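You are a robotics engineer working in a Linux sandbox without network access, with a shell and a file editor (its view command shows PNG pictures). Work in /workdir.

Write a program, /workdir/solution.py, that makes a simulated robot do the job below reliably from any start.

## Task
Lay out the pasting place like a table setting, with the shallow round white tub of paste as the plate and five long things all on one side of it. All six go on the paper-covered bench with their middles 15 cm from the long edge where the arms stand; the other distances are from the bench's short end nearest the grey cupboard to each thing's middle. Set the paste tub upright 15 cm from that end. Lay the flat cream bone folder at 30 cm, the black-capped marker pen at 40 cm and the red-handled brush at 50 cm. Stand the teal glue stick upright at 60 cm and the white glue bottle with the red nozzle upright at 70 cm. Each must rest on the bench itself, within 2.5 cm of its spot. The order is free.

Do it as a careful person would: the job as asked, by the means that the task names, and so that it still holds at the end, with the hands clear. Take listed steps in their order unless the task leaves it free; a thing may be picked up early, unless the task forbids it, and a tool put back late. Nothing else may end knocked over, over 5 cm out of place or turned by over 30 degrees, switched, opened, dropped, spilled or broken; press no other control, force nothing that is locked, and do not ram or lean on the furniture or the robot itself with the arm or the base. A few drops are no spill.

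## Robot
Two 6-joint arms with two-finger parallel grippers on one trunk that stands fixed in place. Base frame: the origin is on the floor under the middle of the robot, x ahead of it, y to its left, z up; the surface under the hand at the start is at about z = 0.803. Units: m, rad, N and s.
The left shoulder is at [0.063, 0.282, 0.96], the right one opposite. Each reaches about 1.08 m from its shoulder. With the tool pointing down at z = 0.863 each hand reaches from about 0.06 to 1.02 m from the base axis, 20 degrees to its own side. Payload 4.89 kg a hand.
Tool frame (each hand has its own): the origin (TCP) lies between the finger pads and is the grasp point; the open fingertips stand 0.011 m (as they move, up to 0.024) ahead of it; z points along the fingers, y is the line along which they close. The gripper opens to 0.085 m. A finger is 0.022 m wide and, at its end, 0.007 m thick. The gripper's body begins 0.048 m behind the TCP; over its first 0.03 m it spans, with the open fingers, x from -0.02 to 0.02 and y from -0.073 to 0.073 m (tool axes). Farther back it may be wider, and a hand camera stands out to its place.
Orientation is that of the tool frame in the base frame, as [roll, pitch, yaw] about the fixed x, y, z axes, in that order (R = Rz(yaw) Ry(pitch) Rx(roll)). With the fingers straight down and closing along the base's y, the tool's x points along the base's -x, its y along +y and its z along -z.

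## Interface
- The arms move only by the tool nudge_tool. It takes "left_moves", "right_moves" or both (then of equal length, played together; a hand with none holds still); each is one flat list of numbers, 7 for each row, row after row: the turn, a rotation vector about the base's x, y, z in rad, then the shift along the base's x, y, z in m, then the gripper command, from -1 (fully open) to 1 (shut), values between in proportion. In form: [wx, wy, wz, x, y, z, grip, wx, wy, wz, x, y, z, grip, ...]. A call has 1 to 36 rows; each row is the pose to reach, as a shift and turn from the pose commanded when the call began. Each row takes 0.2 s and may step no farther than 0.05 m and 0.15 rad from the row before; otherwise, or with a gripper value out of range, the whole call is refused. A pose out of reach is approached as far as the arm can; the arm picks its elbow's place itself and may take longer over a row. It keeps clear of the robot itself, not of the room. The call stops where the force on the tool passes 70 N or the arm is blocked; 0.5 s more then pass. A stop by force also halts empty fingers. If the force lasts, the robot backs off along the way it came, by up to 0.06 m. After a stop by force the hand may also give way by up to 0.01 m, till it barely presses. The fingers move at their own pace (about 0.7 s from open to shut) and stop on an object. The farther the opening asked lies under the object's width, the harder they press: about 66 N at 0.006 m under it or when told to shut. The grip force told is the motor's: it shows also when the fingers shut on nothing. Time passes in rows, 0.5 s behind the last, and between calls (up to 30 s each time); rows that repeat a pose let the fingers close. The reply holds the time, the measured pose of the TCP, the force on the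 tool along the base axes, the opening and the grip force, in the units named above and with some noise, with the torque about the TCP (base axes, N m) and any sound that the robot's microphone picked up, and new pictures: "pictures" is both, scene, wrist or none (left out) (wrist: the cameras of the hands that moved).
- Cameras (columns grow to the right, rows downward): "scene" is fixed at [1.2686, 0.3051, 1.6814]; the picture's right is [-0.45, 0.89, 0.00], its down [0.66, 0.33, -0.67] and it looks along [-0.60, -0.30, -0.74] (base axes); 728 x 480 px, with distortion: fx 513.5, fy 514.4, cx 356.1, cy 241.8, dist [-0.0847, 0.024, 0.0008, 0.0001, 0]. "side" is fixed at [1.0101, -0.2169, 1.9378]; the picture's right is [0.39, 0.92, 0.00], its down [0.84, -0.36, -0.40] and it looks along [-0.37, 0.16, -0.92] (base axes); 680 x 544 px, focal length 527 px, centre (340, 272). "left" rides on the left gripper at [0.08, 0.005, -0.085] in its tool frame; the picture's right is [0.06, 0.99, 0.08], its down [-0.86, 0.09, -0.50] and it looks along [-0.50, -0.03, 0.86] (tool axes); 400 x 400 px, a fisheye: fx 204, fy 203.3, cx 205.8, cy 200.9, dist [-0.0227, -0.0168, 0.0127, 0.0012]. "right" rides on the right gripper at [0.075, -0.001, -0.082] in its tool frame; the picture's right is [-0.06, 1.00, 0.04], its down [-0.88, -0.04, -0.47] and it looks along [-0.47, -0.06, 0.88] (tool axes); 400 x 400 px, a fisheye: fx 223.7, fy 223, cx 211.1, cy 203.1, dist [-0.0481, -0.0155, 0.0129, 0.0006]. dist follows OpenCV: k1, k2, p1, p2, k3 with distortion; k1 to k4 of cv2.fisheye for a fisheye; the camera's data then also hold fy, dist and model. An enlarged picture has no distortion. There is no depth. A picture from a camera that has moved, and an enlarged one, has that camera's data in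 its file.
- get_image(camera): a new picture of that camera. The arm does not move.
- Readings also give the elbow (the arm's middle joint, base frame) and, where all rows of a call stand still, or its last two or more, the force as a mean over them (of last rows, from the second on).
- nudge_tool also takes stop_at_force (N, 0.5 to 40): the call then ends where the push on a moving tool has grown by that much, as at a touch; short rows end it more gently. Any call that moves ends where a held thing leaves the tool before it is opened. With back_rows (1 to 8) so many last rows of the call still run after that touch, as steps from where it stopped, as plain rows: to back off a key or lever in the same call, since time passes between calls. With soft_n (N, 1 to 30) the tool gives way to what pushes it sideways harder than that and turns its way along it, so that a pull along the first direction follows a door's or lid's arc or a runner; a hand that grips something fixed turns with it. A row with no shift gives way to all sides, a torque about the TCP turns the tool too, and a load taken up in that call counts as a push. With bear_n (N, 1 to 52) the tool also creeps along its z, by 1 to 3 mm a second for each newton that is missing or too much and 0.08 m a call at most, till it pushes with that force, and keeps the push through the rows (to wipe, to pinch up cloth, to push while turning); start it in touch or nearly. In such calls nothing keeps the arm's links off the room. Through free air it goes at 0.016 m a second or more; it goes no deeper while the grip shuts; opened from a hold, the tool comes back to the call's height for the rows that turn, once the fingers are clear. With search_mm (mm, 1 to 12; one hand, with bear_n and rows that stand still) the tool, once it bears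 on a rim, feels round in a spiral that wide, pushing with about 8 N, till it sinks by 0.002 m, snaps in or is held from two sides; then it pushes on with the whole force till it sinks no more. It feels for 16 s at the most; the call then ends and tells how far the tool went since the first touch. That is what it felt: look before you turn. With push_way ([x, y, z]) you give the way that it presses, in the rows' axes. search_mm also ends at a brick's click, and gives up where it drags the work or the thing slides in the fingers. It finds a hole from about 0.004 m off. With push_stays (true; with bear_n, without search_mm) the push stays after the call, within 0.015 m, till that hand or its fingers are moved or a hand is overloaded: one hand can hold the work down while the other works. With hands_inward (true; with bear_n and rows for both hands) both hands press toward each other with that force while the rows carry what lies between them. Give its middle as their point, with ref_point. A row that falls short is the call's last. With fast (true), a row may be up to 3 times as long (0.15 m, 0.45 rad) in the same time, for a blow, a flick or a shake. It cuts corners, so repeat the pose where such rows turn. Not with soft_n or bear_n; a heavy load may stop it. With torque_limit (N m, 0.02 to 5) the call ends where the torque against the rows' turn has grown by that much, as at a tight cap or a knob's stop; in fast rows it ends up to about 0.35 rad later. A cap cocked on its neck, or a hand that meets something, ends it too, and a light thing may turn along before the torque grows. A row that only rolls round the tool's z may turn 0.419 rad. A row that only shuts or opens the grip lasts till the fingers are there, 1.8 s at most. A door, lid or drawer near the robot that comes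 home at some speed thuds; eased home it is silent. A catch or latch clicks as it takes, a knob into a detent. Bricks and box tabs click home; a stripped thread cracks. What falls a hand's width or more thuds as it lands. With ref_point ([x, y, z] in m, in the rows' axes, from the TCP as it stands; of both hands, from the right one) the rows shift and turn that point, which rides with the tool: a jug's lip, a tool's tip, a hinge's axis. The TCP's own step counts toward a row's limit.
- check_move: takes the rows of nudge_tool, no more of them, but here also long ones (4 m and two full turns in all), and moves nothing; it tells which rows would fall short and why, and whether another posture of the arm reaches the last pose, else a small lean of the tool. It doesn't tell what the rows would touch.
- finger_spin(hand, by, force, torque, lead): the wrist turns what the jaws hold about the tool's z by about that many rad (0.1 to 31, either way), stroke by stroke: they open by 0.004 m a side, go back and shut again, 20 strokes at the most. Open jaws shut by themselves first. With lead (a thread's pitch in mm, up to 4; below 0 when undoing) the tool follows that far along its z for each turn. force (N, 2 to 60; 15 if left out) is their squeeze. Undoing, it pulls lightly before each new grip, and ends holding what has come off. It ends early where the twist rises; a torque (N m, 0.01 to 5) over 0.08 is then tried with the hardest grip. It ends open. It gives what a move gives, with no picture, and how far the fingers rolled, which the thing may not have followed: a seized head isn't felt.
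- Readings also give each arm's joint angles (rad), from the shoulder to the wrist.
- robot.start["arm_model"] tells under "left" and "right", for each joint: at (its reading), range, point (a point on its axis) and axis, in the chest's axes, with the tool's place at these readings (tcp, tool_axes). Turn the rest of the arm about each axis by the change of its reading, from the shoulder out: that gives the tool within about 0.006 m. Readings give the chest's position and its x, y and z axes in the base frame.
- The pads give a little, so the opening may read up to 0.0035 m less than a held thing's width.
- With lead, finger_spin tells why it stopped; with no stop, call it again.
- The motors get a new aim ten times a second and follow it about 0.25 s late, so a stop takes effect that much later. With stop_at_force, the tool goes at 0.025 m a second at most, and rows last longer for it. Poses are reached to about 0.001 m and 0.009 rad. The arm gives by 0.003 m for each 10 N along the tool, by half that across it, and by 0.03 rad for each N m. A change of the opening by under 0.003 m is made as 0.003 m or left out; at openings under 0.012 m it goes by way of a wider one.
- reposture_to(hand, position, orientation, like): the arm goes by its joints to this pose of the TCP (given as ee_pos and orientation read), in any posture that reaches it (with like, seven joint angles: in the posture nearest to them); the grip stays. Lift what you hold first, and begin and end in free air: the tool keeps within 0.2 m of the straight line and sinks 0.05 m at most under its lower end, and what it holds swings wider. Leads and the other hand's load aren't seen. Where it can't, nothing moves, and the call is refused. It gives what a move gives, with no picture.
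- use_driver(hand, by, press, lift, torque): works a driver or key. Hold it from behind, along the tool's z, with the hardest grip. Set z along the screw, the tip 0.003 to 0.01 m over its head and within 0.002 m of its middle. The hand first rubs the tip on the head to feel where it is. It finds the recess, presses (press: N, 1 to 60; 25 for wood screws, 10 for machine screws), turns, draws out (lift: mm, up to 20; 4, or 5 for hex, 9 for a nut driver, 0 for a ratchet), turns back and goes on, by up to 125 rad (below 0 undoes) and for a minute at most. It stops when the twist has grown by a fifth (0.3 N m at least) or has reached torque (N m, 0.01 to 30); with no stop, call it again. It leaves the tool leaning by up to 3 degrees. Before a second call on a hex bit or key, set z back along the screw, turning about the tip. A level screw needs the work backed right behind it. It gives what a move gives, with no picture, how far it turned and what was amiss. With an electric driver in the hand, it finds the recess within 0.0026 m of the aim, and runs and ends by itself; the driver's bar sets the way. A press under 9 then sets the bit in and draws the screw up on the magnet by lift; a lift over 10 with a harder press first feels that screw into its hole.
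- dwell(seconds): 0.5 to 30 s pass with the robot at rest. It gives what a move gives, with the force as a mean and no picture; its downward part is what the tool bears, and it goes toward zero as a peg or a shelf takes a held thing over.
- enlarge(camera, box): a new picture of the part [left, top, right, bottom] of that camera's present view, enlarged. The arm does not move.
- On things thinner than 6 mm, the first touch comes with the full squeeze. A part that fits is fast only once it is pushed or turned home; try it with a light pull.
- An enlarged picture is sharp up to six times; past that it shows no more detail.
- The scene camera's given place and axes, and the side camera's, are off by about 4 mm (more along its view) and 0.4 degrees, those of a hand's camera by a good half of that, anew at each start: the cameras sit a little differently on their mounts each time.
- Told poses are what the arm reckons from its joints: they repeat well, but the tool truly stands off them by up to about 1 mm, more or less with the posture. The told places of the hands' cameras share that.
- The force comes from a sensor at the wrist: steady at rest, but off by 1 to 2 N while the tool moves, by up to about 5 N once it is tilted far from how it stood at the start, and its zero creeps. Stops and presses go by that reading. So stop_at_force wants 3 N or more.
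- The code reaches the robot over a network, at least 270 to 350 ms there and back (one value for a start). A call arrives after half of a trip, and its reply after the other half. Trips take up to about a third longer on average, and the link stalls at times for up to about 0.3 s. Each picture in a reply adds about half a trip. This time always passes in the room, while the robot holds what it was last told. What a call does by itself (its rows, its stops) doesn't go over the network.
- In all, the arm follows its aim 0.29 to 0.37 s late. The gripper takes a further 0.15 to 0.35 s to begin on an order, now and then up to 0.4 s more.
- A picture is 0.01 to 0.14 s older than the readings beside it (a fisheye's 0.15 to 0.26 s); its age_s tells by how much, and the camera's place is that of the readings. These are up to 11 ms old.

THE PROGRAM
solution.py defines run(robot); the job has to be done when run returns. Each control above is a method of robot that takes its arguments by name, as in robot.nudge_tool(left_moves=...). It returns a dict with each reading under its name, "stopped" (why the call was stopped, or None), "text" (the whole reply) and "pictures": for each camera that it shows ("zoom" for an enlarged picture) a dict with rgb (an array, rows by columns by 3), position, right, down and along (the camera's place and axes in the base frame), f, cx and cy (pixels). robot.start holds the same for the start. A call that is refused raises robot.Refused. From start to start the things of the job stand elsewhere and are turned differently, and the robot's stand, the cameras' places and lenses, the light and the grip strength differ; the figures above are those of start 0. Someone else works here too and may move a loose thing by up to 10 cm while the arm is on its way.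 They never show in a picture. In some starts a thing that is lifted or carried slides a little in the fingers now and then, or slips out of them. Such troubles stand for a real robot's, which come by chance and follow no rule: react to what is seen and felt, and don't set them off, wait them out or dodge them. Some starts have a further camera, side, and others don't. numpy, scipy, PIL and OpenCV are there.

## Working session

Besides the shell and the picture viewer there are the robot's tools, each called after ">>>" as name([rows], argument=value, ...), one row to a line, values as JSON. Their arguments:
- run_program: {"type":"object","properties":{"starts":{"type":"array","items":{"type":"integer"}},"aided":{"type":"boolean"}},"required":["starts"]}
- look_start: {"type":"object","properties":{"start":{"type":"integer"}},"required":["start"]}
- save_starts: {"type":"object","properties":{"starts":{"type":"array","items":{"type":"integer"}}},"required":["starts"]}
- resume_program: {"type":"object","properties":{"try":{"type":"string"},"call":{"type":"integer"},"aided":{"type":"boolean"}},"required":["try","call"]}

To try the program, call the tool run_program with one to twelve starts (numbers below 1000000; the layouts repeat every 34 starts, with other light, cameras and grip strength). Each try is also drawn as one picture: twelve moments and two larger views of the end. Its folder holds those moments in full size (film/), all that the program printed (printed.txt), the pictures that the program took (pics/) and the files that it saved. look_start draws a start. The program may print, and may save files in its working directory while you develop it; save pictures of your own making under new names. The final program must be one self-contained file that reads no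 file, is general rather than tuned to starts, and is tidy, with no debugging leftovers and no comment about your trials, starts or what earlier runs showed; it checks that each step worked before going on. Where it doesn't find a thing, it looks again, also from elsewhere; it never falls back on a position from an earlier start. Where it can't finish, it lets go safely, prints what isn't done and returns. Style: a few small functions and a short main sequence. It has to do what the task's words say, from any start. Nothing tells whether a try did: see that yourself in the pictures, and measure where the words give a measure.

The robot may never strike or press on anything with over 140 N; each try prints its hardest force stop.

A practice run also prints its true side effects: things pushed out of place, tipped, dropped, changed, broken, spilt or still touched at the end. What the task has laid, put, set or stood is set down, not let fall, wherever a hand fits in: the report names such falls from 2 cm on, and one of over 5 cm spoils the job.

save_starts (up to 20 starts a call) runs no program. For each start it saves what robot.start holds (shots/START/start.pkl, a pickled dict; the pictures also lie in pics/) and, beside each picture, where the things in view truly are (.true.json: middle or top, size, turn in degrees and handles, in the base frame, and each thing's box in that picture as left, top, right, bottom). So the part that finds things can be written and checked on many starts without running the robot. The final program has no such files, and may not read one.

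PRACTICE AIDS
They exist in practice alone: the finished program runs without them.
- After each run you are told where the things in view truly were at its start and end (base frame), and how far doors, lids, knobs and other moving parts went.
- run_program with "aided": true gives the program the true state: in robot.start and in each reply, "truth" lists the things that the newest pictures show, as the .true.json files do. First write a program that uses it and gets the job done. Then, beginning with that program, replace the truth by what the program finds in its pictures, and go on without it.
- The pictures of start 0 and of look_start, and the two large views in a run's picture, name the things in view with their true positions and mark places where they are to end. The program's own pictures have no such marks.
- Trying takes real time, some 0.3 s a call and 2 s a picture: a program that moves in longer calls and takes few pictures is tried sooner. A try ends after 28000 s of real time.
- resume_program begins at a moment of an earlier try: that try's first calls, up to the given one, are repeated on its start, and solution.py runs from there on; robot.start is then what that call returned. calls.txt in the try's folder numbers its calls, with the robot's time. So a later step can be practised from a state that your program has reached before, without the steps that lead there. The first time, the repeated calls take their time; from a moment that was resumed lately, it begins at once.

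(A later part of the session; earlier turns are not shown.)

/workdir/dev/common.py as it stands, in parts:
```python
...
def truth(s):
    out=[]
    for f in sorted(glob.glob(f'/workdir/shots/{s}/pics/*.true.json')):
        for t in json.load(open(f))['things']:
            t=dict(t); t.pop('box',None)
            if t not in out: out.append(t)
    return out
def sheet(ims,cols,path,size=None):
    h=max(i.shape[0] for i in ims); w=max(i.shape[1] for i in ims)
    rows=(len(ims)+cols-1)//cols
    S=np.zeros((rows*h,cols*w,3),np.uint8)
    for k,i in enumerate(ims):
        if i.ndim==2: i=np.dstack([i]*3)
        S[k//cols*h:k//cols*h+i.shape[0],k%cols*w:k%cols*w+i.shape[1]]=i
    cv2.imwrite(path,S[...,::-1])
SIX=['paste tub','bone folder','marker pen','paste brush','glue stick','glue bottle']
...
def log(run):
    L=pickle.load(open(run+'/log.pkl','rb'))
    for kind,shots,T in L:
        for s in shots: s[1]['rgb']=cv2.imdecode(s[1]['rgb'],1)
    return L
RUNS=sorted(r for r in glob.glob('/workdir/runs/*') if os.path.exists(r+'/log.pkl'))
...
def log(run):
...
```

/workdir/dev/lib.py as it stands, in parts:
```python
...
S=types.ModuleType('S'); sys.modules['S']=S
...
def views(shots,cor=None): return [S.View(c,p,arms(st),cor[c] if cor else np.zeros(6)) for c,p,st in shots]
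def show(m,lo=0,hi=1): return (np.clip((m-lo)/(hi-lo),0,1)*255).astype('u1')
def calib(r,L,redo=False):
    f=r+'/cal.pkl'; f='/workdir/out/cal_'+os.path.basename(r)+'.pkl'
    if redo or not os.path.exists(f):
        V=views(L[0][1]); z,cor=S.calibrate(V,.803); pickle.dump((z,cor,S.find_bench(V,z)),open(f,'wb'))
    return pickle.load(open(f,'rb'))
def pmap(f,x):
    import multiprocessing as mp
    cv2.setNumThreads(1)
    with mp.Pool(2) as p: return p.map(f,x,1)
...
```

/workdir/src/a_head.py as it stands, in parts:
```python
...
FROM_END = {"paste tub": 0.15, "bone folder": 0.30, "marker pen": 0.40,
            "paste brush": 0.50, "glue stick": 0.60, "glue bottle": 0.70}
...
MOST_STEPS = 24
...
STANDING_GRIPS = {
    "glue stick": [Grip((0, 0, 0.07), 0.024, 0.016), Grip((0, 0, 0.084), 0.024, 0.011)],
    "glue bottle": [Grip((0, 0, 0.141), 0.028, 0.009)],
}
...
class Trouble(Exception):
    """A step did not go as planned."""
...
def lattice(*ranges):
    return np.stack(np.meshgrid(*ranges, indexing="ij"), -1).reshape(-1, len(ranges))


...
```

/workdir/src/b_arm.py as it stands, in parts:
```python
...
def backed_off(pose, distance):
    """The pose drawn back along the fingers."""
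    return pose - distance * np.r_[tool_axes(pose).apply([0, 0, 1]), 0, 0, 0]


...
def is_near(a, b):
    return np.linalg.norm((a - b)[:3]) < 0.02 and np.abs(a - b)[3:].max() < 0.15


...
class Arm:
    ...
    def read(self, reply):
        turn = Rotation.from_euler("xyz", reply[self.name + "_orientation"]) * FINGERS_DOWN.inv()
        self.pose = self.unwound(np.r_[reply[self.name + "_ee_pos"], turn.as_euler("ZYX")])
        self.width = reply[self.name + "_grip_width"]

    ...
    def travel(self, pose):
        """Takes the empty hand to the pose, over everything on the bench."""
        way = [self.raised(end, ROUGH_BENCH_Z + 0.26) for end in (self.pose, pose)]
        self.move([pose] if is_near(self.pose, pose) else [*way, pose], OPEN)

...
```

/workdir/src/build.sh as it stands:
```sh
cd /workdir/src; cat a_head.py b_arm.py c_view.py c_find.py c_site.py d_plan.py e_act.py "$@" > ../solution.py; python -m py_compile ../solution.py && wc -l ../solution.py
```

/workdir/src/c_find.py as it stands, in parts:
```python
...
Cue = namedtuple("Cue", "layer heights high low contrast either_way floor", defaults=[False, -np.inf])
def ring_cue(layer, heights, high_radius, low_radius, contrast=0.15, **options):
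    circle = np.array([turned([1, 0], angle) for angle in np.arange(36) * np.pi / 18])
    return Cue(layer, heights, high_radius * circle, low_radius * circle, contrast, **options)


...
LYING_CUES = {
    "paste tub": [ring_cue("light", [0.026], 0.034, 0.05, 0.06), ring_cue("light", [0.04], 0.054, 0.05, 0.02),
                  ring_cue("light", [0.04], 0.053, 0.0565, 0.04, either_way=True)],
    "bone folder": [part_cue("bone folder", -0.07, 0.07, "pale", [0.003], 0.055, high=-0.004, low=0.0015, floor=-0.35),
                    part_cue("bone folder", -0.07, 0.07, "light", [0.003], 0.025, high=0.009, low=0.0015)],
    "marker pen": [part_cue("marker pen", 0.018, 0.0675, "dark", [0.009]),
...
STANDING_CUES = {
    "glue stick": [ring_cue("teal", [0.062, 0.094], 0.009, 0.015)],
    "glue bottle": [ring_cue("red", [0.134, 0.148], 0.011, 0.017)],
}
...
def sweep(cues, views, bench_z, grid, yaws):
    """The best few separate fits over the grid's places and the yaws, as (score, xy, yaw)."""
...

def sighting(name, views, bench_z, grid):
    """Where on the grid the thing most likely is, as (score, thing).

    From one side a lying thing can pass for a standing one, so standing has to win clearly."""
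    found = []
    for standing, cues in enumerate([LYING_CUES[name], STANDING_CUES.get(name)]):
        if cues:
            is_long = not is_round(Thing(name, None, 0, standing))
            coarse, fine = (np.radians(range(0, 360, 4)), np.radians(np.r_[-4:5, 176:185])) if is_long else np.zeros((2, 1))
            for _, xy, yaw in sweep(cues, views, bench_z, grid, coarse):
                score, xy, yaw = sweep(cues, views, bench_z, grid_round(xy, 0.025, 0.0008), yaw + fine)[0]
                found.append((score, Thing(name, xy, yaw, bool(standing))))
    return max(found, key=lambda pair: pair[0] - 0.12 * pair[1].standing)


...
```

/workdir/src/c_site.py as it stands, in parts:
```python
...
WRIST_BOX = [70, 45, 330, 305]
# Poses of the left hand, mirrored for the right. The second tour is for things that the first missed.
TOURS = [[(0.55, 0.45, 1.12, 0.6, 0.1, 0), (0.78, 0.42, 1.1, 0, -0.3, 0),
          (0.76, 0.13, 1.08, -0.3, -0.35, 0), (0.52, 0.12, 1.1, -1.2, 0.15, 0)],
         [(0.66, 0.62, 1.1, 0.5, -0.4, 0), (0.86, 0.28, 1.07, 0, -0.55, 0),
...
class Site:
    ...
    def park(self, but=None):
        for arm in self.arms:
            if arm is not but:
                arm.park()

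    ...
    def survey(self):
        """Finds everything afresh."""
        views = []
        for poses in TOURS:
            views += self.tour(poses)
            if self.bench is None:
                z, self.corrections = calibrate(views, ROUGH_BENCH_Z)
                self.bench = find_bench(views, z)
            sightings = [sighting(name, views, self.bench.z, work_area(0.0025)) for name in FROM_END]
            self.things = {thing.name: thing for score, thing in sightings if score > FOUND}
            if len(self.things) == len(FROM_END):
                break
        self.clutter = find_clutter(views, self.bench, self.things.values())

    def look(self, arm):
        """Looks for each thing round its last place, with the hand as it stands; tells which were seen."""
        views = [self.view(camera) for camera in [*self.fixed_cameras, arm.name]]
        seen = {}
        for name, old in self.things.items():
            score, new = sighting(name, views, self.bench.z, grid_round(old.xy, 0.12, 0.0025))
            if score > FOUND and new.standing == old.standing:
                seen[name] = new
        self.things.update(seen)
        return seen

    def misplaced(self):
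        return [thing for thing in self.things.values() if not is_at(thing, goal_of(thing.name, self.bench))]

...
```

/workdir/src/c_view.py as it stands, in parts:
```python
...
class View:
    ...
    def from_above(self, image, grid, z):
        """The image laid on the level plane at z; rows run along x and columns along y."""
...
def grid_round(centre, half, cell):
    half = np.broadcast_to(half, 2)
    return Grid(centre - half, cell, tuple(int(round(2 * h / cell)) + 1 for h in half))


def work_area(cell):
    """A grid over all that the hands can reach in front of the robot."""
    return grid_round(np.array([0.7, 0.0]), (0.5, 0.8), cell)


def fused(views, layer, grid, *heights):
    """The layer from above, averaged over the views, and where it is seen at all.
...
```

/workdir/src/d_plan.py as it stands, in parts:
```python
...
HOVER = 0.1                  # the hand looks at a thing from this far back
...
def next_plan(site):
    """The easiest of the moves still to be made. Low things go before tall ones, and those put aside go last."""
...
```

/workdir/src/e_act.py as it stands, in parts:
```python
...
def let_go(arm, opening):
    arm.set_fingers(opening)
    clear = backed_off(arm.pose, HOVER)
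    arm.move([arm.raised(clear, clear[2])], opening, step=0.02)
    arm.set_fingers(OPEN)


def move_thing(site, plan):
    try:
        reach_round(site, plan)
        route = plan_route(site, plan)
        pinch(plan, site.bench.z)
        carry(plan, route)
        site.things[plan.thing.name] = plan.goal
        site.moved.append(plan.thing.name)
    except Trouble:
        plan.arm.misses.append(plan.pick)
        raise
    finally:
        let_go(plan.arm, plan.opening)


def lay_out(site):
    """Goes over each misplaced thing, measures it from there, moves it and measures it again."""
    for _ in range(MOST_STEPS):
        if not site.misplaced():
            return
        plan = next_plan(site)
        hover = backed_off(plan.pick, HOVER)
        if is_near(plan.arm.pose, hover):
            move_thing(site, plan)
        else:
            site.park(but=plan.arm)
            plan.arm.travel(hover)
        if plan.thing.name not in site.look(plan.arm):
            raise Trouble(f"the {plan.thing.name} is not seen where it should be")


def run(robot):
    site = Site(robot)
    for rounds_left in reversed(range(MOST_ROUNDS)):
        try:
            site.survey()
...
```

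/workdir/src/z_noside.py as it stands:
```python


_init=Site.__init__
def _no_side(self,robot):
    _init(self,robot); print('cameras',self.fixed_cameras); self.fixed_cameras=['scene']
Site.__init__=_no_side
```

View /workdir/runs/012_start214/film.png

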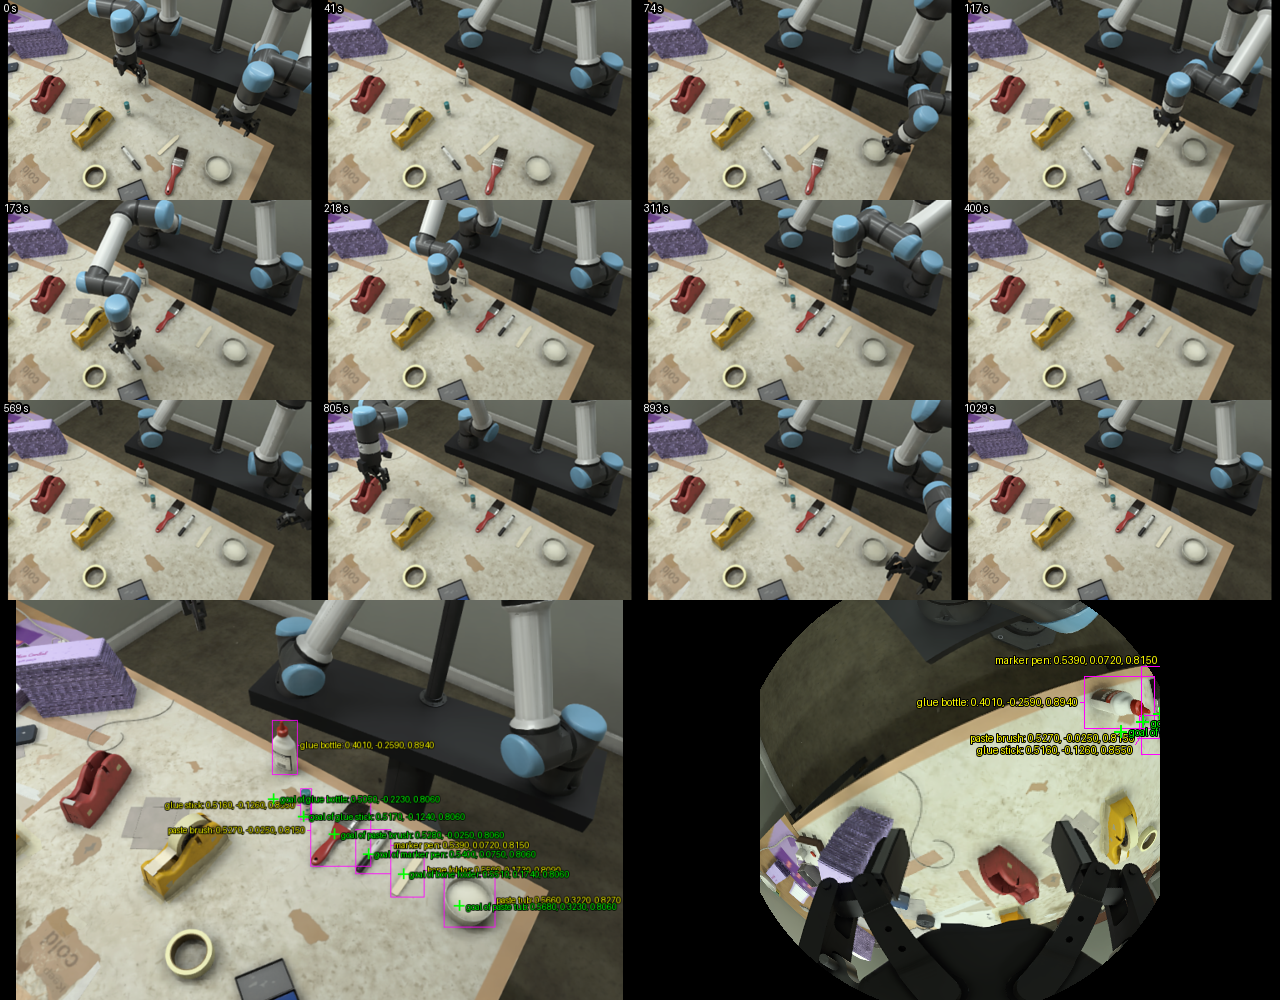

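```bash
cd /workdir/dev; cat common.py lib.py t_plan.py t_clut.py | head -150
```

```text
import pickle, json, glob, numpy as np, cv2
def load(s): return pickle.load(open(f'/workdir/shots/{s}/start.pkl','rb'))
def truth(s):
    out=[]
    for f in sorted(glob.glob(f'/workdir/shots/{s}/pics/*.true.json')):
        for t in json.load(open(f))['things']:
            t=dict(t); t.pop('box',None)
            if t not in out: out.append(t)
    return out
def sheet(ims,cols,path,size=None):
    h=max(i.shape[0] for i in ims); w=max(i.shape[1] for i in ims)
    rows=(len(ims)+cols-1)//cols
    S=np.zeros((rows*h,cols*w,3),np.uint8)
    for k,i in enumerate(ims):
        if i.ndim==2: i=np.dstack([i]*3)
        S[k//cols*h:k//cols*h+i.shape[0],k%cols*w:k%cols*w+i.shape[1]]=i
    cv2.imwrite(path,S[...,::-1])
SIX=['paste tub','bone folder','marker pen','paste brush','glue stick','glue bottle']
import os
STARTS=sorted(int(s) for s in os.listdir('/workdir/shots'))
def bench_of(T):
    """corner, inward (u), along (v: away from the cupboard end), z"""
    b=[t for t in T if t['name']=='bare bench strip'][0]
    a=np.radians(b['yaw']); e=np.array([np.cos(a),np.sin(a)]); u=np.array([e[1],-e[0]])
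    return np.array(b['top'][:2])+0.62*e-0.125*u,u,-e,b['top'][2]
def proj(p,X):
    d=np.asarray(X)-p['position']; z=d@p['along']
    return np.stack([p['cx']+p['f']*(d@p['right'])/z,p['cy']+p['f']*(d@p['down'])/z],-1)
def plane(p,o,ex,ey,nx,ny,res,grid=0):
    i,j=np.meshgrid(np.arange(nx)-nx//2,np.arange(ny)-ny//2)
    X=np.array(o)+res*(i[...,None]*np.array(ex)+j[...,None]*np.array(ey))
    im=cv2.remap(p['rgb'],proj(p,X).astype('f'),None,cv2.INTER_LINEAR)
    if grid:
        im=(255*(im/255.)**.55).astype('u1')
        m=(i%grid==0)|(j%grid==0); im[m]=im[m]*.7+np.array([0,70,0]); im[(i==0)|(j==0)]=(255,0,0)
    return im
def log(run):
    L=pickle.load(open(run+'/log.pkl','rb'))
    for kind,shots,T in L:
        for s in shots: s[1]['rgb']=cv2.imdecode(s[1]['rgb'],1)
    return L
RUNS=sorted(r for r in glob.glob('/workdir/runs/*') if os.path.exists(r+'/log.pkl'))
import re
_log=log
def log(run):
    L=_log(run)
    if not L[0][2]:
        lines=[l for l in open(run+'/trace.txt') if ' | ' in l]
        for (kind,shots,T),l in zip(L,lines):
            for n,ly,s,x,y in re.findall(r'\| ([a-z]+)(_LYING)? ([\d.]+)\(([-\d.]+),([-\d.]+)\)',l):
                n=[q for q in SIX if q.endswith(n)][0]; T[n]=dict(name=n,centre=[float(x),float(y),0],tilt=90 if ly else 0,yaw=0,score=float(s))
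    return [(k,s[:10],T) for k,s,T in L]
from common import *
import types,time,sys
np.set_printoptions(precision=3,suppress=True,linewidth=220)
S=types.ModuleType('S'); sys.modules['S']=S
for f in('a_head','b_arm','c_view','c_find','c_site','d_plan','e_act'):
    p=f'/workdir/src/{f}.py'
    if os.path.exists(p): exec(compile(open(p).read(),p,'exec'),S.__dict__)
class Rb: start=load(0)
def arms(st=None):
    A=[S.Arm(Rb,n) for n in('left','right')]
    if st:
        for a,(p,w) in zip(A,st): a.pose=p; a.width=w
    return A
def views(shots,cor=None): return [S.View(c,p,arms(st),cor[c] if cor else np.zeros(6)) for c,p,st in shots]
def show(m,lo=0,hi=1): return (np.clip((m-lo)/(hi-lo),0,1)*255).astype('u1')
def calib(r,L,redo=False):
    f=r+'/cal.pkl'; f='/workdir/out/cal_'+os.path.basename(r)+'.pkl'
    if redo or not os.path.exists(f):
        V=views(L[0][1]); z,cor=S.calibrate(V,.803); pickle.dump((z,cor,S.find_bench(V,z)),open(f,'wb'))
    return pickle.load(open(f,'rb'))
def pmap(f,x):
    import multiprocessing as mp
    cv2.setNumThreads(1)
    with mp.Pool(2) as p: return p.map(f,x,1)
def _sightings(name,views,z,grid):
    import builtins
    S.max=lambda *a,key=None: sorted(a[0],key=lambda p:-p[0]) if key and isinstance(a[0],list) and isinstance(a[0][0][1],S.Thing) else builtins.max(*a,key=key)
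    try: return S.sighting(name,views,z,grid)
    finally: del S.max
S.sightings=_sightings
from lib import *
def scene(r):
    f='/workdir/out/scene_'+os.path.basename(r)+'.pkl'
    if not os.path.exists(f):
        L=log(r); z,cor,b=calib(r,L); V=views(L[0][1],cor)
        th={n:S.sighting(n,V,z,S.work_area(.0025))[1] for n in SIX}
        pickle.dump((b,th,S.find_clutter(V,b,th.values())),open(f,'wb'))
    return pickle.load(open(f,'rb'))
def make(r,seed):
    s=S.Site(Rb); s.bench,s.things,s.clutter=scene(r); rng=np.random.default_rng(seed+1000*int(r.split('start')[-1])); who=''
    for a in s.arms: a.pose=a.mirrored([0.33,0.55,1.15,0.5,0,0])
    if seed:
        who=SIX[seed%6]; O=s.obstacles(who); O=S.cKDTree(O.data[:,:2]); t=s.things[who]
        for _ in range(100):
            n=t._replace(xy=t.xy+S.turned([rng.uniform(.05,.1),0],rng.uniform(0,7)),yaw=t.yaw+rng.uniform(-.3,.3)); B=S.body(n,0)[:,:2]
            if O.query(B)[0].min()>GAP and S.edge_distance(s.bench,B).min()>0: s.things[who]=n; break
    return s,who
GAP=float(os.environ.get('GAP',.008))
def f(a):
    r,seed=a; s,who=make(r,seed); out=[]; t0=time.time()
    try:
        for k in range(12):
            if not s.misplaced(): break
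            p=S.next_plan(s); R=S.plan_route(s,p); lift=max(q[2] for q in R)-max(p.pick[2],p.place[2])
            if len(R)>3: out.append('%s %d legs %.2f m'%(p.thing.name,len(R)-1,np.linalg.norm(np.diff(R[:,:2],axis=0),axis=1).sum()))
            if lift>.036: out.append('%s lift %.2f'%(p.thing.name,lift))
            if p.cost>4.5: out.append('%s cost %.1f'%(p.thing.name,p.cost))
            if not S.is_at(p.goal,S.goal_of(p.thing.name,s.bench)): out.append('aside '+p.thing.name)
            s.things[p.thing.name]=p.goal; p.arm.pose=S.backed_off(p.place,.1)
        else: out.append('ENDLESS')
    except S.Trouble as e: out.append('TROUBLE '+str(e))
    return r[-11:],seed,who,out,round(time.time()-t0)
if __name__=='__main__':
    by={int(r.split('start')[-1])%34:r for r in RUNS if len(sys.argv)<4 or sys.argv[3] in r}
    pmap(scene,list(by.values()))
    R=pmap(f,[(r,k) for r in by.values() for k in range(int(sys.argv[1]),int(sys.argv[2]))])
    for x in R:
        if x[3]: print(*x)
    print(len(R),'cases; mean cpu',np.mean([x[4] for x in R]))
from lib import *
def f(r):
    L=log(r); z,cor,b=calib(r,L); kind,shots,T=L[K]; V=views(shots,cor)
    things=[S.Thing(n,np.array(T[n]['centre'][:2]),np.radians(T[n]['yaw']),n in S.STANDING_CUES and T[n]['tilt']<20) for n in SIX]
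    t=time.time(); P=S.find_clutter(V,b,things); print(r,len(P),time.time()-t)
    g=S.grid_round(np.array([.8,.05]),(.42,.55),.0015); im=np.dstack([show(S.fused(V,'light',g,z+.01)[0],-1.5,.3)]*3)
    C=cv2.applyColorMap(np.arange(256,dtype='u1')[None],cv2.COLORMAP_JET)[0][:,::-1]
    for p in P:
        i,j=(p[:2]-g.origin)/g.cell; cv2.circle(im,(int(j),int(i)),1,tuple(int(c) for c in C[min(255,int((p[2]-z)/.15*255))]),-1)
    cv2.putText(im,r[-8:],(3,20),0,.6,(0,200,0),2); return im
K=int(sys.argv[1]); sheet(pmap(f,[[r for r in RUNS if r.endswith('start'+s)][-1] for s in sys.argv[2:]]),2,'../out/a.png')
```

```bash
cd /workdir/dev; export OPENBLAS_NUM_THREADS=1; cat > t_cover.py <<'EOF'
from lib import *
r='/workdir/runs/012_start214'
L=log(r); z,cor,b=calib(r,L); V=views(L[0][1],cor)
g=S.work_area(.004); ims=[]
P={n:np.array([t['middle' if 'middle' in t else 'centre'][:2] for s in range(34) for t in truth(s) if t['name']==n]) for n in SIX}
for h,names in((0.01,SIX[:4]),(.09,SIX[4:5]),(.148,SIX[5:])):
    w=sum(v.from_above(v.weight,g,z+h) for v in V if v.camera!='scene'); ws=[v.from_above(v.weight,g,z+h) for v in V if v.camera=='scene'][0]
    im=np.dstack([show(w,0,.5),show(w,0,.5),show(ws,0,.5)]).copy()
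    for n in names:
        for p in P[n]:
            i,j=(p-g.origin)/g.cell; cv2.circle(im,(int(j),int(i)),2,(255,0,0),-1)
    ims.append(im)
ims.append(np.dstack([show(S.fused(V,'light',g,z)[0],-1.5,.3)]*3))
sheet(ims,2,'../out/a.png')
for x in S.sightings('glue bottle',V,z,S.work_area(.0025)): print(x)
sheet([s[1]['rgb'] for s in L[0][1][:8]],4,'../out/b.png'); im=cv2.imread('../out/b.png'); print(im.shape); cv2.imwrite('../out/b.png',cv2.resize(im,None,fx=.45,fy=.45,interpolation=cv2.INTER_AREA))
EOF
python t_cover.py
```

```text
(np.float32(0.80443347), Thing(name='glue bottle', xy=array([ 0.4  , -0.261]), yaw=np.float64(0.0), standing=True))
(np.float32(0.7083606), Thing(name='glue bottle', xy=array([ 0.337, -0.306]), yaw=np.float64(3.7699111843077517), standing=False))
(np.float32(0.6250187), Thing(name='glue bottle', xy=array([0.781, 0.133]), yaw=np.float64(0.19198621771937624), standing=False))
(np.float32(0.6078368), Thing(name='glue bottle', xy=array([0.722, 0.126]), yaw=np.float64(0.15707963267948966), standing=False))
(np.float32(0.59124464), Thing(name='glue bottle', xy=array([0.811, 0.149]), yaw=np.float64(0.0), standing=True))
(np.float32(0.5121742), Thing(name='glue bottle', xy=array([0.866, 0.153]), yaw=np.float64(0.0), standing=True))
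(800, 1600, 3)
```

View /workdir/out/a.png

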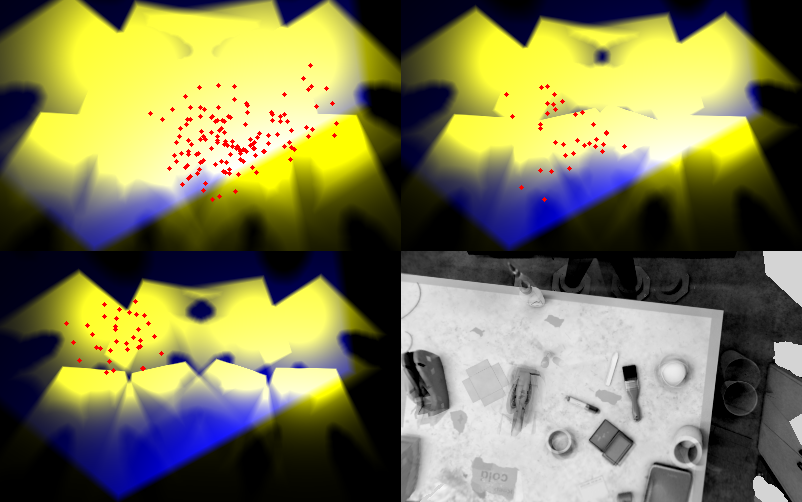

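View /workdir/out/b.png

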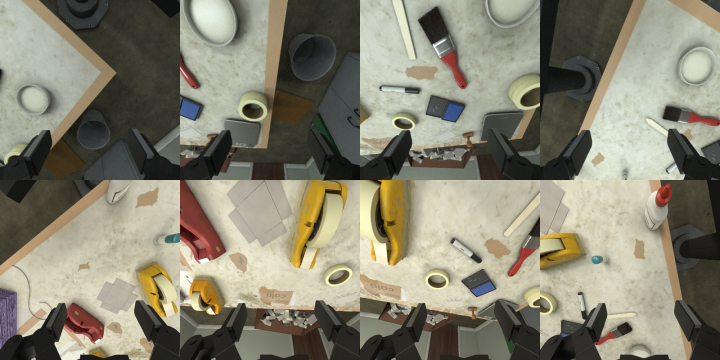

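```bash
cd /workdir/dev; cat t_ly.py t_all.py; ls /workdir/runs/*/log.pkl | wc -l; du -sh /workdir/runs; df -h /workdir | tail -1
```

```text
from lib import *
def f(r):
    L=log(r); z,cor,b=calib(r,L); out=[]
    for k,(kind,shots,T) in enumerate(L):
        for n in SIX[4:]:
            if kind==n or kind=='survey' and k in(0,1,len(L)-1):
                V=[v for v in views(shots,cor) if v.camera!='side']; t=T[n]; F=S.sightings(n,V,z,S.grid_round(np.array(t['centre'][:2]),.12,.0025))
                up=max(s for s,q in F if q.standing); s,q=[x for x in F if not x[1].standing][0]
                out.append(f"{r[-7:]} {k} {kind[:6]:6} {n[5:]:6} tilt {t['tilt']} up {up:.2f} lying {s:.2f}"+(f" err {np.linalg.norm(q.xy-t['centre'][:2])*1000:.0f} yaw {(np.degrees(q.yaw)-t['yaw']+45)%90-45:.0f}" if t['tilt']>20 else ''))
    return out
for o in sum(pmap(f,[r for r in RUNS if sys.argv[1] in r]),[]): print(o)
from lib import *
exec(open('t_find.py').read().split('def f(r)')[0].split('\n',1)[1])
def far(F,t): return [(s,th) for s,th in F if not .012<=np.linalg.norm(th.xy-t['centre'][:2])<.07 or (th.name in S.STANDING_CUES and th.standing!=(t['tilt']<20))]
NAMES=[SIX[int(i)] for i in sys.argv[1]]
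def f(r):
    L=log(r); z,cor,b=calib(r,L); out=[]
    for k,(kind,shots,T) in enumerate(L):
        if kind=='survey' and k in(0,len(L)-1) or kind in NAMES:
            V=[v for v in views(shots,cor) if v.camera!=sys.argv[2]]
            for n in NAMES if kind=='survey' else [kind]:
                g=S.grid_round(np.array(T[n]['centre'][:2])+.0101,.12,.0025)
                out.append((n,'look' if kind==n else 'survey',judge(far(S.sightings(n,V,z,g if k else S.work_area(.0025)),T[n]),T[n]),r[-8:],k))
    return out
R=sum(pmap(f,[r for r in RUNS if len(sys.argv)<4 or sys.argv[3] in r]),[])
for v in NAMES:
    for kind in('survey','look'):
        Q=[q for q in R if q[:2]==(v,kind)]; A=np.array([q[2] for q in Q])
        print(f"{v:12}{kind:6} true {np.sort(A[:,0])[:3].round(2)} {Q[A[:,0].argmin()][3:]} med {np.median(A[:,0]):.2f} | false {np.sort(A[:,1])[-3:].round(2)} {Q[A[:,1].argmax()][3:]} margin {(A[:,0]-A[:,1]).min():.2f}| err {np.median(A[:,2]):.1f} {A[:,2].max():.1f}")
50
3.3G	/workdir/runs
/dev/vda        252G  4.9G   77G   7% /
```

```bash
cd /workdir/dev; export OPENBLAS_NUM_THREADS=1; python - <<'EOF'
s=open('common.py').read()
s=s.replace("    return [(k,s[:10],T) for k,s,T in L]","""    def first(s):
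        c=[x[0] for x in s]; return s[:c.index('side' if 'side' in c else 'scene')+1]
    return [(k,first(s) if k=='survey' else s,T) for k,s,T in L]""")
s=s.replace("    def first(s):","""    if '012_start214' in run:
        for k,s,T in L: T['glue bottle']=dict(name='glue bottle',centre=[.401,-.259,0],tilt=0,yaw=0)
    def first(s):""")
open('common.py','w').write(s)
EOF
cat > t_var.py <<'EOF'
from lib import *
B="glue bottle"; K="glue stick"
base=list(S.LYING_CUES[B]); up=list(S.STANDING_CUES[B])
bodypts=S.lattice(np.linspace(-.075,.015,7),[-.012,.012])
VL={'now':base,
    'foreign':base+[S.Cue('foreign',[.03],0*bodypts+[.052,0],bodypts,.15)],
    'pale':base+[S.Cue('pale',[.03],bodypts,0*bodypts+[.052,0],.15)],
    'pale3':base+[S.Cue('pale',[.03],bodypts,0*bodypts+[.052,0],.3)]}
VU={'now':up,'tall':[S.ring_cue("red",[0.134,0.148],0.011,0.017),S.ring_cue("red",[0.134,0.165],0.002,0.017)]}
def best(cues,V,z,g,lng):
    coarse,fine=(np.radians(range(0,360,4)),np.radians(np.r_[-4:5,176:185])) if lng else np.zeros((2,1))
    return [S.sweep(cues,V,z,S.grid_round(xy,.025,.0008),yaw+fine)[0] for _,xy,yaw in S.sweep(cues,V,z,g,coarse)]
def f(r):
    L=log(r); z,cor,b=calib(r,L); out=[]
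    sv=[k for k,x in enumerate(L) if x[0]=='survey']
    for k in sv:
        kind,shots,T=L[k]; t=T[B]
        if not (k==0 or t['tilt']>20): continue
        V=[v for v in views(shots,cor) if v.camera!='side']
        for lng,VV in((1,VL),(0,VU)):
            for v,c in VV.items():
                for s,xy,yaw in best(c,V,z,S.work_area(.0025),lng):
                    d=np.linalg.norm(xy-t['centre'][:2]); same=(t['tilt']>20)==lng
                    if same and .015<d<.07: continue
                    out.append((lng,v,bool(same and d<.015),float(s),d,r[-12:],k))
    return out
R=sum(pmap(f,[r for r in RUNS if r.split('/')[-1][:3] in('010','011','012')]),[])
for lng,VV in((1,VL),(0,VU)):
    for v in VV:
        T={}
        for q in R:
            if q[:3]==(lng,v,True): T[q[5:]]=max(T.get(q[5:],(0,0)),q[3:5])
        F=sorted((q[3],q[5:],round(q[4],2)) for q in R if q[:3]==(lng,v,False)); A=np.array(list(T.values()))
        print('lying' if lng else 'up',v,len(T),'true',np.sort(A[:,0])[:4],np.median(A[:,0]).round(2),'err',np.median(A[:,1]).round(4),'false',np.array([x[0] for x in F[-5:]]),F[-1][1:],F[-2][1:])
EOF
time python t_var.py
```

```text
lying now 33 true [0.698 0.701 0.707 0.715] 0.76 err 0.0026 false [0.64  0.642 0.643 0.645 0.708] (('012_start214', 0), np.float64(0.08)) (('/011_start17', 20), np.float64(0.26))
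lying foreign 29 true [0.711 0.743 0.744 0.744] 0.78 err 0.0027 false [0.655 0.663 0.665 0.669 0.721] (('012_start214', 0), np.float64(0.08)) (('/011_start13', 19), np.float64(0.11))
lying pale 32 true [0.708 0.712 0.713 0.726] 0.76 err 0.0034 false [0.642 0.646 0.646 0.662 0.669] (('012_start214', 0), np.float64(0.08)) (('/011_start13', 19), np.float64(0.1))
lying pale3 29 true [0.668 0.685 0.69  0.696] 0.72 err 0.0027 false [0.608 0.608 0.615 0.615 0.626] (('/011_start13', 19), np.float64(0.1)) (('/010_start12', 17), np.float64(0.43))
up now 21 true [0.804 0.82  0.821 0.827] 0.84 err 0.0005 false [0.664 0.669 0.671 0.674 0.675] (('012_start204', 0), np.float64(0.37)) (('s/010_start8', 1), np.float64(0.68))
up tall 21 true [0.829 0.833 0.837 0.839] 0.85 err 0.0006 false [0.709 0.715 0.721 0.722 0.724] (('s/010_start8', 1), np.float64(0.68)) (('s/010_start8', 0), np.float64(0.76))
real	3m58.753s
user	7m41.452s
sys	0m8.702s
```

```bash
cd /workdir/src; export OPENBLAS_NUM_THREADS=1; grep -B4 -A4 "Looking" ../runs/012_start205/trace.txt | cut -c1-200; python - <<'EOF'
import re
def sub(f,a,b):
    s=open(f).read(); assert s.count(a)==1,(f,a); open(f,'w').write(s.replace(a,b))
sub('c_find.py','''def sighting(name, views, bench_z, grid):
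    """Where on the grid the thing most likely is, as (score, thing).

    From one side a lying thing can pass for a standing one, so standing has to win clearly."""''','''def sighting(name, views, bench_z, grid, was_lying=False):
    """Where on the grid the thing most likely is, as (score, thing).

    From one side a lying thing can pass for a standing one, so standing has to win by a margin."""''')
sub('c_find.py','''    return max(found, key=lambda pair: pair[0] - 0.12 * pair[1].standing)''','''    margin = 0.15 if was_lying else 0.04
    return max(found, key=lambda pair: pair[0] - margin * pair[1].standing)''')
sub('c_site.py','''# Poses of the left hand, mirrored for the right. The second tour is for things that the first missed.
TOURS = [[(0.55, 0.45, 1.12, 0.6, 0.1, 0), (0.78, 0.42, 1.1, 0, -0.3, 0),
          (0.76, 0.13, 1.08, -0.3, -0.35, 0), (0.52, 0.12, 1.1, -1.2, 0.15, 0)],''','''# Poses of the left hand, mirrored for the right. The second tour is made if a thing is missing or has toppled.
TOURS = [[(0.55, 0.45, 1.12, 0.6, 0.1, 0), (0.78, 0.42, 1.1, 0, -0.3, 0), (0.76, 0.13, 1.08, -0.3, -0.35, 0),
          (0.52, 0.12, 1.1, -1.2, 0.15, 0), (0.44, 0.3, 1.16, 0, 0.15, 0)],''')
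sub('c_site.py','''            if len(self.things) == len(FROM_END):
                break''','''            if sum(thing.standing == (name in STANDING_GRIPS) for name, thing in self.things.items()) == len(FROM_END):
                break''')
sub('c_site.py','''grid_round(old.xy, 0.12, 0.0025))''','''grid_round(old.xy, 0.12, 0.0025), not old.standing)''')
sub('e_act.py','''        site.moved.append(plan.thing.name)
    except Trouble:
        plan.arm.misses.append(plan.pick)
        raise
    finally:
        let_go(plan.arm, plan.opening)


def lay_out(site):
    """Goes over each misplaced thing, measures it from there, moves it and measures it again."""
    for _ in range(MOST_STEPS):
        if not site.misplaced():
            return
        plan = next_plan(site)
        hover = backed_off(plan.pick, HOVER)
        if is_near(plan.arm.pose, hover):
            move_thing(site, plan)
        else:
            site.park(but=plan.arm)
            plan.arm.travel(hover)
        if plan.thing.name not in site.look(plan.arm):
            raise Trouble(f"the {plan.thing.name} is not seen where it should be")
''','''        site.moved.append(plan.thing.name)
    finally:
        let_go(plan.arm, plan.opening)


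def take_step(site, plan):
    """Brings the hand over the thing or, once it is there, moves the thing; then measures it again."""
    hover = backed_off(plan.pick, HOVER)
    if is_near(plan.arm.pose, hover):
        move_thing(site, plan)
    else:
        site.park(but=plan.arm)
        plan.arm.travel(hover)
    if plan.thing.name not in site.look(plan.arm):
        raise Trouble(f"the {plan.thing.name} is not seen where it should be")


def lay_out(site):
    for _ in range(MOST_STEPS):
        if not site.misplaced():
            return
        plan = next_plan(site)
        try:
            take_step(site, plan)
        except Trouble:
            plan.arm.misses.append(plan.pick)
            raise
''')
EOF
sh build.sh z_trace.py z_noside.py
```

```text
    survey | tub 0.75(0.719,0.364) | folder 0.83(0.778,-0.034) | pen 0.79(0.870,-0.122) | brush 0.76(0.817,0.119) | stick 0.85(0.666,-0.355) | bottle 0.85(0.565,-0.506) cpu 11.8 call 20
goto paste tub left cost 1.50 grip (0, 0.0535, 0.036) open 0.023 [ 0.704  0.418  0.849  0.262  0.    -0.15 ] [ 0.563  0.37   0.849  0.254  0.    -0.15 ] cpu 2.2
    paste tub | tub 0.76(0.719,0.364) | folder 0.75(0.777,-0.034) | pen 0.83(0.871,-0.123) | brush 0.77(0.816,0.119) | stick 0.85(0.665,-0.355) | bottle 0.79(0.565,-0.505) cpu 0.8 call 23
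PLAN paste tub left cost 0.68 grip (0, 0.0535, 0.036) open 0.023 [ 0.704  0.419  0.849  0.262  0.    -0.15 ] [ 0.563  0.37   0.849  0.254  0.    -0.15 ] cpu 1.7
Looking again: something is in the way of the paste tub.
    survey | tub 0.75(0.646,0.388) | folder 0.82(0.778,-0.034) | pen 0.79(0.870,-0.122) | brush 0.76(0.817,0.119) | stick 0.84(0.666,-0.355) | bottle 0.85(0.566,-0.506) cpu 9.4 call 47
goto paste tub left cost 1.42 grip (0, 0.0535, 0.036) open 0.023 [ 0.631  0.442  0.849  0.262  0.    -0.15 ] [ 0.563  0.37   0.849  0.254  0.    -0.15 ] cpu 1.8
    paste tub | tub 0.73(0.646,0.389) | folder 0.76(0.777,-0.034) | pen 0.83(0.871,-0.123) | brush 0.77(0.817,0.119) | stick 0.85(0.665,-0.355) | bottle 0.79(0.564,-0.505) cpu 0.8 call 50
PLAN paste tub left cost 0.60 grip (0, 0.0535, 0.036) open 0.023 [ 0.632  0.443  0.849  0.262  0.    -0.15 ] [ 0.563  0.37   0.849  0.254  0.    -0.15 ] cpu 1.8
927 ../solution.py
```

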